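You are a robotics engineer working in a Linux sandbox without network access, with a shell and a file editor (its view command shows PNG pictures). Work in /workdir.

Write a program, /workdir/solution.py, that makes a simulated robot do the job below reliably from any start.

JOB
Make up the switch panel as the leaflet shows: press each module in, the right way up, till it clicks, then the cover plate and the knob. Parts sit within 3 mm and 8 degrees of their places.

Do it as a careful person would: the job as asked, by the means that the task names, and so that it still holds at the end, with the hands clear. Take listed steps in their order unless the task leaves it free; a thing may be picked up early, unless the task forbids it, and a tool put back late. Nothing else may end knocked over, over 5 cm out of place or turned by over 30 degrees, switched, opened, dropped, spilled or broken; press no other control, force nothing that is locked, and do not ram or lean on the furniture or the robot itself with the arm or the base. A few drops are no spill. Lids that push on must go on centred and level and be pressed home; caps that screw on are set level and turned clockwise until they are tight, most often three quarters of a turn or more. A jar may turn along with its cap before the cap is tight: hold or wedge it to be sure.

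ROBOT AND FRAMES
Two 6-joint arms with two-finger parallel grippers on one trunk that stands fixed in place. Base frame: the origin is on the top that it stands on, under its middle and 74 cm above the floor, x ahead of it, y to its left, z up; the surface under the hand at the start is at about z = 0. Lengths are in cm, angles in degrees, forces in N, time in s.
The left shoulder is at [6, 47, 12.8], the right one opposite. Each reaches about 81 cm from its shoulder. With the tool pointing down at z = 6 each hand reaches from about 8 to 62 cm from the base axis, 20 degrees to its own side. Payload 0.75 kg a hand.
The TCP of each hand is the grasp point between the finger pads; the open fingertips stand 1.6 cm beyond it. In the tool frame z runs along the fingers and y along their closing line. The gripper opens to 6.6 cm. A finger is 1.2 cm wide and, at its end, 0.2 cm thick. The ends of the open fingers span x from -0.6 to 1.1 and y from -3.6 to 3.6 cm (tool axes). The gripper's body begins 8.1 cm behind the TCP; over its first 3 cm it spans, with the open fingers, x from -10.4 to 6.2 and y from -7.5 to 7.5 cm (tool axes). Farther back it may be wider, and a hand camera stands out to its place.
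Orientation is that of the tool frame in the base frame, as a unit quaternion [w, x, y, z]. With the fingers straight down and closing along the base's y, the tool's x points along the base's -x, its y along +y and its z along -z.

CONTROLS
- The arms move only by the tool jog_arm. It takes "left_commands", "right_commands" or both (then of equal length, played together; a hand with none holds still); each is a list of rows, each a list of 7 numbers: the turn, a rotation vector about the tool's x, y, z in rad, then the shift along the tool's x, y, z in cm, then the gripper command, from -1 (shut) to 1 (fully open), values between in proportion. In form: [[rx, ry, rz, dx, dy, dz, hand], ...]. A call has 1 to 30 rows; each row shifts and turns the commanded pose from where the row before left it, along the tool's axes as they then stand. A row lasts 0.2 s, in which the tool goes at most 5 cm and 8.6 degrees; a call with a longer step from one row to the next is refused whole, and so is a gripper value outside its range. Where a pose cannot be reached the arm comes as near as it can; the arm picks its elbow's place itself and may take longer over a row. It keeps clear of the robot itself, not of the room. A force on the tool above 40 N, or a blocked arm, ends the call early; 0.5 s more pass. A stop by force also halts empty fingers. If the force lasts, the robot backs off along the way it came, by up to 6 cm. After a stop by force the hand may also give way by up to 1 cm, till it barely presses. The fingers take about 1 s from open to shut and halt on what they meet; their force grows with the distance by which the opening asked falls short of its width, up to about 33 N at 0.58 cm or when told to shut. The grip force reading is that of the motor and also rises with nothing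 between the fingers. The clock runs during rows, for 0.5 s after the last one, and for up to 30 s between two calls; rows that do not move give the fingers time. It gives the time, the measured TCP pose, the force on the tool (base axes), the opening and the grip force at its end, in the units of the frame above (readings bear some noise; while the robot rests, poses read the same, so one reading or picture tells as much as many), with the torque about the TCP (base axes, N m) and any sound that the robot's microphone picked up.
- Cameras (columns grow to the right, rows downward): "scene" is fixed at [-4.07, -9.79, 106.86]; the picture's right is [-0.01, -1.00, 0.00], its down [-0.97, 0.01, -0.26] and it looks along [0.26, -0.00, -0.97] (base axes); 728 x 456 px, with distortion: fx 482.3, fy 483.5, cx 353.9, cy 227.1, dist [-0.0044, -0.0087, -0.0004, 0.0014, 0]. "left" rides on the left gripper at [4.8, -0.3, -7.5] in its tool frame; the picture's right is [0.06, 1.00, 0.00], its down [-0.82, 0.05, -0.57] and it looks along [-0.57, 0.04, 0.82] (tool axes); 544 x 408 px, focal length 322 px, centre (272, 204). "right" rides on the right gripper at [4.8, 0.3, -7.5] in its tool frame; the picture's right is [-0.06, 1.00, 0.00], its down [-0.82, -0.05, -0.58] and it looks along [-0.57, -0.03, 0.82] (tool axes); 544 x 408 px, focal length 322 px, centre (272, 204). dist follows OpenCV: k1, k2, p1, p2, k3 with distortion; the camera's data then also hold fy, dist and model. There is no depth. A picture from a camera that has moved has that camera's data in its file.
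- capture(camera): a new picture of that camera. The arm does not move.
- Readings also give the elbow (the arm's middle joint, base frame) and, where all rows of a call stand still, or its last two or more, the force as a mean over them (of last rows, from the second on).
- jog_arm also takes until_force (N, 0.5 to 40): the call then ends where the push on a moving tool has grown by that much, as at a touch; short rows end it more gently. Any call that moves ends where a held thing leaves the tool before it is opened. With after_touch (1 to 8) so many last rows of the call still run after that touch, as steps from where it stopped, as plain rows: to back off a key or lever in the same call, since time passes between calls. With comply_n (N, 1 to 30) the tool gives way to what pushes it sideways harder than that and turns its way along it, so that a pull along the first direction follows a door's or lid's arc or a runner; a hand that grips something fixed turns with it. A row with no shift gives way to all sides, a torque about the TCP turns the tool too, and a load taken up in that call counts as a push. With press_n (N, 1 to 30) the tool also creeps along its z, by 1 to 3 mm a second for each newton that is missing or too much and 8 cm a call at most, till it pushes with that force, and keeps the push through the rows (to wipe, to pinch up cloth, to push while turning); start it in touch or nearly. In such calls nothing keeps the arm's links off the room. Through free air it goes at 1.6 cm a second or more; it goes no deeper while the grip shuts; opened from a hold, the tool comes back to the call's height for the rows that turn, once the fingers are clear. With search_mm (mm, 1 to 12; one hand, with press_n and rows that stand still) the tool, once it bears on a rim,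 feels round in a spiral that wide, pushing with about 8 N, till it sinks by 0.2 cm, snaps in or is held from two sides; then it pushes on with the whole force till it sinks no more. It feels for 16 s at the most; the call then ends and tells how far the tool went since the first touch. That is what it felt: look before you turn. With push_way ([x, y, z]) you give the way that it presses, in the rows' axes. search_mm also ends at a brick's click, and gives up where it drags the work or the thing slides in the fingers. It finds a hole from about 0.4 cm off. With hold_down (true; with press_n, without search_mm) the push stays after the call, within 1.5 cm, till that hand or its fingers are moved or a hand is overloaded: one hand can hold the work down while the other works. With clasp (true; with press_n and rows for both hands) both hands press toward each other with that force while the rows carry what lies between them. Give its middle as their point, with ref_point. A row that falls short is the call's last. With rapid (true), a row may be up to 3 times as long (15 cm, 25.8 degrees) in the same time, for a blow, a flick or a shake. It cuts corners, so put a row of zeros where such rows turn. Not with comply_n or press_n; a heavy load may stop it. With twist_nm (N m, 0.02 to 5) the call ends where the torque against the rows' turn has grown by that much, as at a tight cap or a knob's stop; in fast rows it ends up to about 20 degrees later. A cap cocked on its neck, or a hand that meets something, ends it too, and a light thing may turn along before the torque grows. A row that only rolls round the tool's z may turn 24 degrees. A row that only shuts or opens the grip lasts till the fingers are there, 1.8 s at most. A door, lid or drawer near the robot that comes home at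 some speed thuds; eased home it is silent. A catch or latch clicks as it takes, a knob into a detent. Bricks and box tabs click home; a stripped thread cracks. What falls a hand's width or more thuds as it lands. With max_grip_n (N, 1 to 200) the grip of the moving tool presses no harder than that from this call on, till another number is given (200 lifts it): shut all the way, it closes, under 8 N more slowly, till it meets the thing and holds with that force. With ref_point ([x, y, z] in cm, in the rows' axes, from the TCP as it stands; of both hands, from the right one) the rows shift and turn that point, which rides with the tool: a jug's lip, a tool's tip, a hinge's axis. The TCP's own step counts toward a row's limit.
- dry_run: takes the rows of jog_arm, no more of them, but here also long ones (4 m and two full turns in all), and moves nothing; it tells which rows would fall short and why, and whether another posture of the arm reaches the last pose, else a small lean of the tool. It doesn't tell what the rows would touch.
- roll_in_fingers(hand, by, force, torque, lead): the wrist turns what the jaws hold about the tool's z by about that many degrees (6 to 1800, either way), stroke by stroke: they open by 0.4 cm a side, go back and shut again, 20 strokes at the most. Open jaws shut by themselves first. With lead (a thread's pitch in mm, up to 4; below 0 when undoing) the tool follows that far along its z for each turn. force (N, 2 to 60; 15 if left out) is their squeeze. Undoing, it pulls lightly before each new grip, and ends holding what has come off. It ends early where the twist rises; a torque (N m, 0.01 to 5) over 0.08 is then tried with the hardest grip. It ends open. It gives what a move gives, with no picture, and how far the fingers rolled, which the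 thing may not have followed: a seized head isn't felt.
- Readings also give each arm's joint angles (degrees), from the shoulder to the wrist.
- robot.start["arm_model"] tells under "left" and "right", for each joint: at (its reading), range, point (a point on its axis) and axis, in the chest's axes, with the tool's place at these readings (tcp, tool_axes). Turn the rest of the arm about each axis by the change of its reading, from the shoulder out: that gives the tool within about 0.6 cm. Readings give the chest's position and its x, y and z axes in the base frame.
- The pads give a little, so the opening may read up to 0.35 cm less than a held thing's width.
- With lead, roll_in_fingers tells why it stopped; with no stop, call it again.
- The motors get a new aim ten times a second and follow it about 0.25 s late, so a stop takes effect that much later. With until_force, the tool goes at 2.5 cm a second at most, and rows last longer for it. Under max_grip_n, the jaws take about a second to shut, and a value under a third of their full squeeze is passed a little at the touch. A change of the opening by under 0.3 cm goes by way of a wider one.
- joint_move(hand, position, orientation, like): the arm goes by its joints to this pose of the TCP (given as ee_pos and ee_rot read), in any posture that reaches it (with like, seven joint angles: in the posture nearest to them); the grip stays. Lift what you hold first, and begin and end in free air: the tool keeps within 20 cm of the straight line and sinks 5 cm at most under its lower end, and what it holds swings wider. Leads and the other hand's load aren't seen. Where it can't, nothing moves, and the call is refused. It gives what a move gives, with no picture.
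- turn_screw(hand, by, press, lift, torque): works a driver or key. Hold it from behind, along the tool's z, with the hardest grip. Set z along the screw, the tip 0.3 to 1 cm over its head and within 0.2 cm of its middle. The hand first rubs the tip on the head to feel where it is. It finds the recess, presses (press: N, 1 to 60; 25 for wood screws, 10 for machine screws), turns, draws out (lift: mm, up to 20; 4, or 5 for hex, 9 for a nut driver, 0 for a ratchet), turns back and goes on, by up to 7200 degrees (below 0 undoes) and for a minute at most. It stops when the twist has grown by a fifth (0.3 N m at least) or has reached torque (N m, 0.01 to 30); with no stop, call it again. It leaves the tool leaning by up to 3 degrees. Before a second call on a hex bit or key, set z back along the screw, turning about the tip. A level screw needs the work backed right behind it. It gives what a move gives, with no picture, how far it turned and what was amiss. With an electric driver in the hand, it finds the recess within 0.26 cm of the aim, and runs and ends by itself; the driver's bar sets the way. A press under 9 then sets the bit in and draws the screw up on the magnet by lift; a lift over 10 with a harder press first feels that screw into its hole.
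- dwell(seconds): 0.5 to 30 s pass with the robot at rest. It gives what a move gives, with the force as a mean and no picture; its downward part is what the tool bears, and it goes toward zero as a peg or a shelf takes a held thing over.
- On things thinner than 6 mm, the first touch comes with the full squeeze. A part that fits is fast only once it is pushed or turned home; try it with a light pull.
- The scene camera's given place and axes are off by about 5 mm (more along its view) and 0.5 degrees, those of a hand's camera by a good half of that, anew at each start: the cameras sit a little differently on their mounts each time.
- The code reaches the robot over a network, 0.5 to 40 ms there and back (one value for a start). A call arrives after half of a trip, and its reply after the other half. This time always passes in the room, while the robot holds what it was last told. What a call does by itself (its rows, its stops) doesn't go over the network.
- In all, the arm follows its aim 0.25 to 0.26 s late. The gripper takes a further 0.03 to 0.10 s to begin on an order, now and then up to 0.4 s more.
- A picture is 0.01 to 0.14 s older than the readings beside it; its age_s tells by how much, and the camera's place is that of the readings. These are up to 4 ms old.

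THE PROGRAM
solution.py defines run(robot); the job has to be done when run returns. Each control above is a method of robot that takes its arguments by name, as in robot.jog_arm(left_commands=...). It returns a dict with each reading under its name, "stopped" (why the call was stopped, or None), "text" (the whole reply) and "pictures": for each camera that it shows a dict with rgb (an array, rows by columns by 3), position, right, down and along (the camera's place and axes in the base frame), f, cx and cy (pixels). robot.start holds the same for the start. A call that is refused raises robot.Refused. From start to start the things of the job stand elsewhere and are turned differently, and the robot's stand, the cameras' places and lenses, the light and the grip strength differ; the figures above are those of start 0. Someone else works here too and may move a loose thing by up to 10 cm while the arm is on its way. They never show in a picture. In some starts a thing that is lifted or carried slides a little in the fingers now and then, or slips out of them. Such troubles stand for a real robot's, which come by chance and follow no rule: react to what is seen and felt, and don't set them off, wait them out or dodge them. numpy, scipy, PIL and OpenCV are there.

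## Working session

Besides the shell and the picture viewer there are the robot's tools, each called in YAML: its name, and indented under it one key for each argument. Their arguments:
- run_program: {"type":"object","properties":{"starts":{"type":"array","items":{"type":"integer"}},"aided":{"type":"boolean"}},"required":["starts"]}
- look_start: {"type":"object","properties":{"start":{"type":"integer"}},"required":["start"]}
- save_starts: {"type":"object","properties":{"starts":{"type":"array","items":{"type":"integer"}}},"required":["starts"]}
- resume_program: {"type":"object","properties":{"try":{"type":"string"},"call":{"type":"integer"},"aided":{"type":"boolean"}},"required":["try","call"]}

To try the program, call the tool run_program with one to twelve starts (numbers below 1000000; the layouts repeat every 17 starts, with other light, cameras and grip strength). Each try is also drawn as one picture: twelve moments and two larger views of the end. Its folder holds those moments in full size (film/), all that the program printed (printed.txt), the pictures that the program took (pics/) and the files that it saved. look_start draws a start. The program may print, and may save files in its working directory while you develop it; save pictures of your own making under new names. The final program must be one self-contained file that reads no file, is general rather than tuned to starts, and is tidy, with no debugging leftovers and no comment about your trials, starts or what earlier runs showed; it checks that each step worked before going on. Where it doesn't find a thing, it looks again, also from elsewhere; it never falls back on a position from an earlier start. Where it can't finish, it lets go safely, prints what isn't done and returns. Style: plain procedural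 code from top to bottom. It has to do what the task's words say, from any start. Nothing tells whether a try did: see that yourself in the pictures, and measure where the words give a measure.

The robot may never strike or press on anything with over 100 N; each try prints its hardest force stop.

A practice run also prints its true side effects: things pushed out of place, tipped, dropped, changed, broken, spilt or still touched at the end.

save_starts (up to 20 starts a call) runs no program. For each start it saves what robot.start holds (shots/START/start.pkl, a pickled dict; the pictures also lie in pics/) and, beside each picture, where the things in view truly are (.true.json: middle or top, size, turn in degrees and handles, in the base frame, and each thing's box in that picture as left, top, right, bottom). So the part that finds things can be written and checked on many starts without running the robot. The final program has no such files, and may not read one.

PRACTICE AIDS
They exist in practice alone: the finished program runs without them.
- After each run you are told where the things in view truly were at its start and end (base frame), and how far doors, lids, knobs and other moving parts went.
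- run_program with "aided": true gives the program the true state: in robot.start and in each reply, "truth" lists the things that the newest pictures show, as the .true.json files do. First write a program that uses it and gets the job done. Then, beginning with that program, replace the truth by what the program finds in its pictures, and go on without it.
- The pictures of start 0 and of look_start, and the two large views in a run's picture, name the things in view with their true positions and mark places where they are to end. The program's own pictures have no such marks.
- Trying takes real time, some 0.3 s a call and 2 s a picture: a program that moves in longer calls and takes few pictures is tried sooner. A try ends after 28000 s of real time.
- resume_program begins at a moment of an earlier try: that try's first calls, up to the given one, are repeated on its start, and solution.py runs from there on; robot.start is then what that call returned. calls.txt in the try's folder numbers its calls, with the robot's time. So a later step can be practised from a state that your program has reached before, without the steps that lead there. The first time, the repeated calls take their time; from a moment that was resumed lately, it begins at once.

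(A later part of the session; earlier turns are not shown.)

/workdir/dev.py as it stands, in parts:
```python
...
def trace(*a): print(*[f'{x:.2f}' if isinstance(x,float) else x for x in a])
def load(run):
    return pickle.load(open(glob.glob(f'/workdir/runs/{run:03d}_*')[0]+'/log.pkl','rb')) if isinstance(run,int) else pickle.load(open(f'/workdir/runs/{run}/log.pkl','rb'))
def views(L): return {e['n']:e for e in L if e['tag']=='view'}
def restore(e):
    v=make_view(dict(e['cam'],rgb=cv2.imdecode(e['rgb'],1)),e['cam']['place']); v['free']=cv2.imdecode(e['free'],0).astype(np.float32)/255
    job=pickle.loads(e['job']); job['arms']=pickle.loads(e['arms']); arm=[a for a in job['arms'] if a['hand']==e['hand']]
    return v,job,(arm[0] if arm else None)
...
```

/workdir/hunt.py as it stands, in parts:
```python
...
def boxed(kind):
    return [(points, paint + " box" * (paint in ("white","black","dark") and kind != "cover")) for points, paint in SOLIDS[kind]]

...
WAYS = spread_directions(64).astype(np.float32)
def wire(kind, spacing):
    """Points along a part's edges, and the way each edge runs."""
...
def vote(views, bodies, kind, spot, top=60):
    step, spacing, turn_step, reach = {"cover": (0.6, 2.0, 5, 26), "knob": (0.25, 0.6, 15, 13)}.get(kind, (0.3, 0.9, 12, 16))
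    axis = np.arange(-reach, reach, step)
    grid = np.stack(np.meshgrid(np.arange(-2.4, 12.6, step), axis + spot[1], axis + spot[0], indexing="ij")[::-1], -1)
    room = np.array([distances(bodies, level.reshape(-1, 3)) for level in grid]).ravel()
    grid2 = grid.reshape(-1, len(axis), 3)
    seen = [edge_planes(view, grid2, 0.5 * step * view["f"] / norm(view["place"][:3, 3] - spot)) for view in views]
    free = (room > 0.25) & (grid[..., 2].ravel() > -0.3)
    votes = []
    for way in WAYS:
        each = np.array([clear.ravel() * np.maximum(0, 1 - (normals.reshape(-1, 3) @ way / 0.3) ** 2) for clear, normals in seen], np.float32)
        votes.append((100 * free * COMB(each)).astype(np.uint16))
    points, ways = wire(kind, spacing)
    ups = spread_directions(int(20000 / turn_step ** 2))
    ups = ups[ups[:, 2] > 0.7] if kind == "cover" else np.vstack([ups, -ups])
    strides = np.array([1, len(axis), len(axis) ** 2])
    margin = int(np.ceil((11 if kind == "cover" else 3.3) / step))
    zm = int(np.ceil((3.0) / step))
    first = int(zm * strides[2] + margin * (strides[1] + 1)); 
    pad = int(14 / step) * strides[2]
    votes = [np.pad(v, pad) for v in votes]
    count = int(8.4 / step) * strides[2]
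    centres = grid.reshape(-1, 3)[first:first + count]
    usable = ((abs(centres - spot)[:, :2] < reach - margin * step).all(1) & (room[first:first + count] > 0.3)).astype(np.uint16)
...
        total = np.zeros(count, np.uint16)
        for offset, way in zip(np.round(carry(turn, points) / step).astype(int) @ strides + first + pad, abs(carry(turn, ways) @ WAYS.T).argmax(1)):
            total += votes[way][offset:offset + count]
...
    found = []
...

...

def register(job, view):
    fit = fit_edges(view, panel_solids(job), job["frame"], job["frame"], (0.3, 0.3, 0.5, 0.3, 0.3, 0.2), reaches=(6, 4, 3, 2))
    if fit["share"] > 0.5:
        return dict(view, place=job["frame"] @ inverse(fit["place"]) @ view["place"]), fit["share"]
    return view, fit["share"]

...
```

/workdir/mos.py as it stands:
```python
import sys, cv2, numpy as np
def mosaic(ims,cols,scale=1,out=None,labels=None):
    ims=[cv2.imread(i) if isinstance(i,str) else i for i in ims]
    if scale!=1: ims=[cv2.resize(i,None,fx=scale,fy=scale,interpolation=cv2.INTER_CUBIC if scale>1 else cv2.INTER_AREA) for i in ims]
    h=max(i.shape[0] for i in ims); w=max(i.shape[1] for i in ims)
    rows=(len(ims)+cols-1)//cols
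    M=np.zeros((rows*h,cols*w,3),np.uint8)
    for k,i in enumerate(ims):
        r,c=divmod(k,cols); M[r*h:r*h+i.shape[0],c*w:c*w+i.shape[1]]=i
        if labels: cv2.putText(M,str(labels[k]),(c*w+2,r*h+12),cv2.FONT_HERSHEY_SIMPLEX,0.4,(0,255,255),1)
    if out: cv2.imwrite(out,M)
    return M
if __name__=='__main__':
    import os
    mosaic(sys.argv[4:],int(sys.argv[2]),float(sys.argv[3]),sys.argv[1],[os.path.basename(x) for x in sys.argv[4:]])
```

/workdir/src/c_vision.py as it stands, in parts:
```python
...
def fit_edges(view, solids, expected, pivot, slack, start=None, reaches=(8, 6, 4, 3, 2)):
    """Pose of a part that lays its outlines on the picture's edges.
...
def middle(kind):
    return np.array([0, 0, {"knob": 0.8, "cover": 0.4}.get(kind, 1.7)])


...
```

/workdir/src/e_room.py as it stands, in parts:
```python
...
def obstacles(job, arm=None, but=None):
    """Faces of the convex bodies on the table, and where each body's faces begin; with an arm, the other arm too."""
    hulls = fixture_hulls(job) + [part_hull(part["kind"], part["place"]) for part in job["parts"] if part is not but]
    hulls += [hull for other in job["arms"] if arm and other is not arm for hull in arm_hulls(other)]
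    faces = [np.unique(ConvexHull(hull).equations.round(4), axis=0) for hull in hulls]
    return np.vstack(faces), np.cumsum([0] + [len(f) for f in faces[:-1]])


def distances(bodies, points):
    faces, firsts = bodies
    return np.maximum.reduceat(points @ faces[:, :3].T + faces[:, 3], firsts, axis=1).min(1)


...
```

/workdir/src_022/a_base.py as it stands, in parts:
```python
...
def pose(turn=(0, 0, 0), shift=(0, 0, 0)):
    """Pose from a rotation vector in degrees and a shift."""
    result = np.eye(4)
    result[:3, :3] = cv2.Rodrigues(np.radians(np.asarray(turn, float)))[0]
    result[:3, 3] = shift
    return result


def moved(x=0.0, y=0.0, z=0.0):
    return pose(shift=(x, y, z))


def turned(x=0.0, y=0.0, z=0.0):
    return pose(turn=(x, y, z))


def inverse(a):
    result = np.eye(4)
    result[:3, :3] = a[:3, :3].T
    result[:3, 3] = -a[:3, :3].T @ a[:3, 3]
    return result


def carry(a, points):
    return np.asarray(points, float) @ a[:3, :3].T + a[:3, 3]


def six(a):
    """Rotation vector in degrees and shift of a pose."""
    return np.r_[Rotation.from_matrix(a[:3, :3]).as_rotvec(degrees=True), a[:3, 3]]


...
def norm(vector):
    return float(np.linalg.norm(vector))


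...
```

```bash
cd /workdir && python3 - <<'E'
s=open('hunt.py').read()
i=s.index("    found = []\n"); j=s.index("def register")
s=s[:i]+'''    turns = [turned(z=np.degrees(np.arctan2(y, x))) @ turned(y=np.degrees(np.arccos(z))) @ turned(z=roll)
             for x, y, z in ups for roll in range(0, 1 if kind == "knob" else 180, turn_step)]
    best = np.zeros(count, np.uint32); tops=[]
    for index, turn in enumerate(turns):
        total = np.zeros(count, np.uint16)
        for offset, way in zip(np.round(carry(turn, points) / step).astype(int) @ strides + first + pad, abs(carry(turn, ways) @ WAYS.T).argmax(1)):
            total += votes[way][offset:offset + count]
        np.maximum(best, total.astype(np.uint32) << 16 | index, out=best)
    best *= usable
    found = []
    for at in np.argsort(best)[::-1][:20000]:
        score, turn = best[at] >> 16, turns[best[at] & 65535]
        near = [other for other in found if norm(other[2] - centres[at]) < 7 * step]
        if len(found) < top and len(near) < 4 and all(norm(other[2] - centres[at]) > 3 * step or other[1][:3, 2] @ turn[:3, 2] < 0.8 for other in near):
            found.append((score / len(points) / 100, moved(*centres[at]) @ turn @ moved(*-middle(kind)), centres[at]))
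        if len(found)==top: break
    return [f[:2] for f in found]

def fit_views(views, kind, place, rounds=((7, 5), (4, 3), (3, 2), (2, 2)), solids=None):
    solids = solids or boxed(kind)
    for reaches in rounds:
        centre = moved(*carry(place, middle(kind)))
        fits = [fit_edges(view, solids, place, centre, np.array((4, 4, 4, 0.15, 0.15, 0.15))*reaches[0]/4, reaches=reaches) for view in views]
        steps = [six(inverse(centre) @ fit["place"] @ inverse(place) @ centre) for fit in fits]
        step = np.average(steps, 0, [max(fit["support"], 0) + 0.01 for fit in fits])
        place = centre @ pose(step[:3], step[3:]) @ inverse(centre) @ place
    return {"kind": kind, "place": place, "shares": np.array([fit["share"] for fit in fits]), "support": sum(max(0, fit["support"]) for fit in fits)}

'''+s[j:]
s=s.replace("free = (room > 0.15)","free = (room > 0.25)")
s=s.replace("np.sqrt(np.maximum(0,each.sum(0) ** 2 - (each ** 2).sum(0))/2)","COMB(each)")
s+='''
def COMB(each): return np.sqrt(np.maximum(0,each.sum(0) ** 2 - (each ** 2).sum(0))/2)
'''
open('hunt.py','w').write(s)
E
cat > t63.py <<'E'
exec(open("dev.py").read()); exec(open("hunt.py").read())
import re
NAMES={'plain':'plain','red':'red-l','blank':'blank','regulator':'fan r','charger':'black','amber':'amber','socket':'socke','knob':'grey ','cover':'white'}
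def drops(run):
    L=load(run); V=views(L); T=open(f'runs/{run}/trace.txt').read().split('\n')
    a=[l.split() for l in T if 'DROP ' in l]; b=[int(l.split()[0]) for l in T if 'DROPEND' in l]
    for w,e in zip(a,b):
        ns=[n for n in V if int(w[0])<n<=e and V[n]['hand']]; R=[restore(V[n]) for n in ns]; job=R[-1][1]; kind=w[3]; spot=np.array(w[4:7],float)
        tr=[t for n in ns for t in V[n]['truth'] if t['name'].startswith(NAMES[kind])]
        t=min(tr,key=lambda t:norm(np.array(t['centre'])-(np.array(w[7:10],float) if len(w)>7 else spot)))
        yield ns,[r[0] for r in R],job,kind,spot,np.array(t['centre']),t['tilt']
if __name__=='__main__':
  for run in sys.argv[1:]:
   for ns,vs,job,kind,spot,c,tilt in drops(run):
    t=time.time(); vs=[register(job,v)[0] for v in vs]
    bodies=obstacles(dict(job,parts=[p for p in job['parts'] if p['kind']=='cover'!=kind]))
    F=vote(vs,bodies,kind,spot,30); t1=time.time()
    G=[dict(fit_views(vs,kind,p,solids=boxed(kind)[:None if kind=='cover' else 2]),rank=i,score=s) for i,(s,p) in enumerate(F)]
    G.sort(key=lambda g:-g['support'])
    print(ns[0],kind,c,tilt,'%.0f+%.0fs'%(t1-t,time.time()-t1)); shown=[]
    for g in G:
        m=carry(g['place'],middle(kind))
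        if len(shown)<3 and all(norm(m-o)>1.5 for o in shown):
            shown.append(m); print('   %s rank %2d %.2f sup %.0f'%('*' if norm(m-c)<0.8 else ' ',g['rank'],g['score'],g['support']),g['shares'],m.round(1),'tilt %.0f'%np.degrees(np.arccos(g['place'][2,2])),'in %.1f'%distances(bodies,carry(g['place'],wire(kind,0.9)[0]+middle(kind))).min())
E
python3 t63.py 023_start14 025_start14
```

```text
188 red [12.1 -2.9  1.8] 0 7+2s
     rank 12 0.93 sup 12 [0.36 0.66 0.18 0.48] [31.   8.   8.5] tilt 45 in 0.5
     rank 11 0.94 sup 10 [0.57 0.41 0.21 0.41] [31.4 11.3  7.8] tilt 89 in 0.4
     rank 13 0.93 sup 8 [0.45 0.41 0.47 0.39] [31.7  6.6  8.3] tilt 3 in 0.3
207 socket [23.6  7.8  7.4] 87 8+2s
   * rank 14 0.73 sup 73 [0.87 0.87 0.81 0.71] [23.6  7.9  7.3] tilt 88 in -0.1
     rank 27 0.67 sup 32 [0.7  0.47 0.65 0.53] [21.9  8.7  7.5] tilt 93 in 0.0
     rank 26 0.68 sup 21 [0.85 0.44 0.41 0.53] [31.6  9.5  6.4] tilt 36 in -1.3
229 regulator [13.6  5.8  1.9] 151 8+2s
     rank 10 0.77 sup 64 [0.8  0.79 0.77 0.74] [23.6  7.9  7.3] tilt 88 in -0.0
     rank 20 0.71 sup 17 [0.68 0.42 0.33 0.46] [31.4  9.4  6.6] tilt 34 in -1.0
     rank 12 0.75 sup 16 [0.62 0.41 0.15 0.33] [30.4  9.6  8.2] tilt 145 in -0.4
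253 blank [25.   0.4  6.7] 180 7+2s
   * rank 28 0.78 sup 64 [0.71 0.89 0.91 0.85] [25.2  0.5  6.5] tilt 179 in -0.1
     rank  0 1.09 sup 53 [0.77 0.68 0.78 0.71] [23.7  7.8  8.5] tilt 90 in 2.2
     rank 12 0.83 sup 16 [0.46 0.51 0.49 0.38] [21.9  8.6  8.6] tilt 95 in 2.2
205 socket [24.7 12.7  6.7] 180 9+2s
     rank 18 0.83 sup 18 [0.42 0.41 0.4  0.68] [31.1 12.1  6.4] tilt 22 in -1.1
     rank  0 0.97 sup 9 [0.14 0.52 0.38 0.22] [31.3  9.9  7.4] tilt 168 in -0.3
     rank 23 0.80 sup 7 [0.12 0.03 0.61 0.14] [29.5 16.2  6. ] tilt 86 in -0.9
231 knob [24.1 12.7  9.1] 0 3+1s
     rank 16 1.03 sup 9 [0.65 0.69 0.01 0.52] [33.   4.1  6.9] tilt 124 in 0.2
     rank 15 1.04 sup 6 [0.58 0.17 0.56 0.57] [24.1  9.4  6.8] tilt 111 in 0.4
     rank 28 0.97 sup 6 [0.52 0.25 0.67 0.23] [30.4  9.5  8.3] tilt 65 in 0.7
309 socket [20.5 10.6  7.4] 87 8+2s
   * rank  0 1.03 sup 77 [0.86 0.86 0.76 0.76] [20.6 10.4  7.3] tilt 88 in -0.1
     rank  4 0.92 sup 15 [0.5  0.42 0.4  0.57] [20.4 11.9  8.5] tilt 78 in 1.2
     rank  8 0.84 sup 14 [0.23 0.11 0.39 0.71] [24.1 17.1  3.9] tilt 100 in -0.4
334 charger [39.6  0.9  1.5] 0 7+1s
     rank  0 1.30 sup 34 [0.56 0.69 0.42 0.74] [46.9 -1.9  1.2] tilt 79 in 2.7
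   * rank 19 0.96 sup 15 [0.51 0.56 0.59 0.19] [39.8  1.3  2.1] tilt 73 in 0.8
     rank  4 1.06 sup 14 [0.5  0.6  0.3  0.37] [49.2  4.4  1.6] tilt 63 in 0.7
360 cover [29.4 -2.1  5.9] 6 5+2s
   * rank  0 1.65 sup 364 [0.94 0.96 0.99 1.  ] [29.6 -2.   5.8] tilt 6 in 0.6
     rank  2 1.23 sup 215 [0.77 0.63 0.73 0.76] [29.6 -3.7  5.6] tilt 6 in 0.6
     rank  3 1.17 sup 186 [0.62 0.72 0.66 0.69] [29.8  1.1  6.1] tilt 6 in 0.6
```

```bash
cd /workdir && ls && wc -l src/*.py && cat build.sh && cat src/a_base.py src/b_parts.py
```

```text
__pycache__
build.sh
c0.pkl
c1.pkl
core1.py
dev.py
dryR.npy
e1.py
e2.py
e3.py
e4.py
e5.py
ed.py
exp.py
faces.pkl
fits4.pkl
harness.py
held.pkl
hunt.py
kin0.py
mos.py
o0.pkl
o0.txt
o1.pkl
o1.txt
o2.txt
p007.pkl
pan.pkl
pics
plot.py
resume.py
runs
set.pkl
shots
solution.py
src
src_011
src_014
src_022
src_old
start0
t1.py
t10.py
t11.py
t12.py
t13.py
t14.py
t15.py
t16.py
t17.py
t18.py
t19.py
t2.py
t20.py
t21.py
t22.py
t23.py
t24.py
t25.py
t26.py
t27.py
t28.py
t29.py
t3.py
t30.py
t31.py
t32.py
t33.py
t34.py
t35.py
t36.py
t37.py
t4.py
t40.py
t41.py
t42.py
t43.py
t44.py
t45.py
t46.py
t47.py
t48.py
t49.py
t5.py
t50.py
t51.py
t52.py
t53.py
t54.py
t55.py
t56.py
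t57.py
t58.py
t59.py
t6.py
t60.py
t61.py
t62.py
t63.py
t7.py
t8.py
t9.py
tsum.sh
v
vis0.py
x1.py
x2.py
x3.py
x4.py
   65 src/a_base.py
   98 src/b_parts.py
  457 src/c_vision.py
  215 src/d_arm.py
  166 src/e_room.py
  236 src/f_look.py
  169 src/g_plan.py
  438 src/h_job.py
 1844 total
cd /workdir; cat src/[a-y]_*.py harness.py > solution.py; python3 -m py_compile solution.py; wc -l solution.py
"""Make up the switch panel: press in the thirteen modules, then the cover plate and the knob.

Lengths are in cm and angles in degrees. A pose is a 4 x 4 matrix. The frame of a part has its origin
under the part's middle, y toward the top of the leaflet and z out of its face.
"""
import itertools
import re

import cv2
import numpy as np
from scipy.optimize import least_squares
from scipy.spatial import ConvexHull
from scipy.spatial.transform import Rotation

# ---------------------------------------------------------------- poses


def pose(turn=(0, 0, 0), shift=(0, 0, 0)):
    """Pose from a rotation vector in degrees and a shift."""
    result = np.eye(4)
    result[:3, :3] = cv2.Rodrigues(np.radians(np.asarray(turn, float)))[0]
    result[:3, 3] = shift
    return result


def moved(x=0.0, y=0.0, z=0.0):
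    return pose(shift=(x, y, z))


def turned(x=0.0, y=0.0, z=0.0):
    return pose(turn=(x, y, z))


def inverse(a):
    result = np.eye(4)
    result[:3, :3] = a[:3, :3].T
    result[:3, 3] = -a[:3, :3].T @ a[:3, 3]
    return result


def carry(a, points):
    return np.asarray(points, float) @ a[:3, :3].T + a[:3, 3]


def six(a):
    """Rotation vector in degrees and shift of a pose."""
    return np.r_[Rotation.from_matrix(a[:3, :3]).as_rotvec(degrees=True), a[:3, 3]]


def gap(a, b):
    """Turn and shift from b to a along the outer axes."""
    return np.r_[six(a @ inverse(b))[:3], a[:3, 3] - b[:3, 3]]


def heading(a):
    return np.degrees(np.arctan2(a[1, 0], a[0, 0]))


def norm(vector):
    return float(np.linalg.norm(vector))


def without(items, item):
    return [other for other in items if other is not item]


# ---------------------------------------------------------------- the parts, as lists of convex solids

PITCH = 2.25
ROW_Y = 3.65
FRAME_TOP = 5.15
FRAME_HALF = (10.08, 7.475)
BODY_HEIGHT = 2.2
FACE_HEIGHT = 3.05
LEAFLET_ROWS = (("plain", "plain", "plain", "plain", "red", "blank", "regulator"),
                ("charger", "amber", "red", "socket", "red", "socket"))
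COVER_BARS = ((10.37, 1.32, 0, 0), (10.37, 0.895, 0, 6.875), (10.37, 0.895, 0, -6.875), (0.645, 7.77, 9.725, 0),
              (0.645, 7.77, -9.725, 0))
WIDE = ("socket", "regulator")
SHADE = {"white": 1.0, "grey": 0.7, "knob": 0.55, "ribs": 0.48, "rim": 0.75, "amber": 0.6, "red": 0.4, "slot": 0.4,
         "dark": 0.3, "black": 0.3, "mark": 0.25, None: 0.5, "rocker": 1.0, "white top": 1.03, "rocker top": 1.06,
         "black top": 0.34}
TINT = {"white": (1, 1, 1), "rocker": (1, 1, 1), "knob": (0.72, 0.72, 0.72), "rim": (0.9, 0.9, 0.9), "amber": (0.95, 0.62, 0.22),
        "red": (0.8, 0.25, 0.27), "black": (0.36, 0.36, 0.36), "mark": (0.28, 0.28, 0.28)}


def slab(half_x, half_y, z, x=0.0, y=0.0, slope=0.0):
    corners = np.array([(-1, -1), (1, -1), (1, 1), (-1, 1)]) * (half_x, half_y) + (x, y)
    return np.c_[corners, z + slope * corners[:, 1]]


def disc(radius, z, x=0.0, y=0.0, count=16):
    angles = np.arange(count) * 2 * np.pi / count
    return np.c_[x + radius * np.cos(angles), y + radius * np.sin(angles), np.full(count, z)]


def half_width(kind):
    return PITCH * (1 if kind in WIDE else 0.5)


def module_solids(kind):
    half, top = half_width(kind), FACE_HEIGHT
    body = np.vstack([slab(half - 0.325, 1.6, 0), slab(half - 0.125, 1.8, 0.25), slab(half - 0.125, 1.8, BODY_HEIGHT)])
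    plate = np.vstack([slab(half - 0.09, 2.18, BODY_HEIGHT), slab(half - 0.025, 2.245, BODY_HEIGHT + 0.07),
                       slab(half - 0.025, 2.245, top - 0.07), slab(half - 0.09, 2.18, top)])
    solids = [(body, "dark"), (plate, "black" if kind == "charger" else "white")]
    if kind in ("plain", "red"):
        solids.append((np.vstack([slab(0.89, 1.93, top), slab(0.88, 1.93, top + 0.245, slope=0.081)]), "rocker"))
    if kind == "plain":
        solids.append((slab(0.52, 0.135, top + 0.26, y=-1.52, slope=0.081), "mark"))
    if kind == "red":
        solids.append((np.vstack([slab(0.595, 0.39, top + z, y=-1.305) for z in (0.15, 0.495)]), "red"))
    if kind == "amber":
        solids.append((np.vstack([slab(0.69, 1.27, top), slab(0.64, 1.22, top + 0.4)]), "amber"))
    if kind == "charger":
        for y, half_x, half_y in ((0.97, 0.73, 0.3), (-0.55, 0.48, 0.19)):
            solids += [(slab(half_x, half_y, top, y=y), "rim"), (slab(half_x - 0.12, half_y - 0.11, top, y=y), "mark")]
    if kind == "socket":
        for x, y, radius in ((0, 1.25, 0.42), (-1.07, -0.62, 0.3), (1.07, -0.62, 0.3), (-0.89, -1.37, 0.24),
                             (0.89, -1.37, 0.24)):
            solids.append((disc(radius, top, x, y), "mark"))
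    if kind == "regulator":
        for step, angle in enumerate(np.radians([200, 145, 90, 35, -20])):
            solids.append((disc(0.07 + 0.033 * step, top, 1.8 * np.cos(angle), 1.8 * np.sin(angle), 8), "mark"))
        solids.append((np.vstack([disc(0.3, top), disc(0.3, top + 1.1)]), "knob"))
    return solids


def creased(solids):
    """A part's solids with the tops of plate and rocker set off, as they show from near."""
    result = []
    for points, paint in solids:
        result.append((points, paint))
        if paint in ("white", "black", "rocker"):
            result.append((points[-4:] * (1.01, 1.01, 1), paint + " top"))
    return result


def leaflet_slots():
    """Kind and place on the frame's top of each module, in the leaflet's order."""
    slots = []
    for row, y in zip(LEAFLET_ROWS, (ROW_Y, -ROW_Y)):
        x = -4 * PITCH
        for kind in row:
            slots.append({"kind": kind, "x": x + half_width(kind), "y": y})
            x += 2 * half_width(kind)
    return slots


def seat(slot):
    """Pose on the frame of a module that is home in its slot."""
    return moved(slot["x"], slot["y"], -BODY_HEIGHT)


SOLIDS = {kind: module_solids(kind) for row in LEAFLET_ROWS for kind in row}
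SOLIDS["knob"] = [(np.vstack([disc(1.165, z, count=20) for z in (0, 1.45)]), "ribs"), (disc(1.119, 1.6, count=20), "knob")]
SOLIDS["cover"] = [(slab(half_x, half_y, 0.8, x, y), "white") for half_x, half_y, x, y in COVER_BARS]
SOLIDS["frame"] = [(slab(*FRAME_HALF, 0), "grey")] + [
    (slab(half_width(slot["kind"]) - 0.063, 1.868, 0, slot["x"], slot["y"]), "slot") for slot in leaflet_slots()]

BODIES = {kind: [np.vstack([points for points, _ in solids])] for kind, solids in SOLIDS.items()}
BODIES["cover"] = [np.vstack([top, top * (1, 1, 0)]) for top, _ in SOLIDS["cover"]]
FACES = {kind: solids[1:] if solids[0][1] == "dark" else solids for kind, solids in SOLIDS.items()}
```

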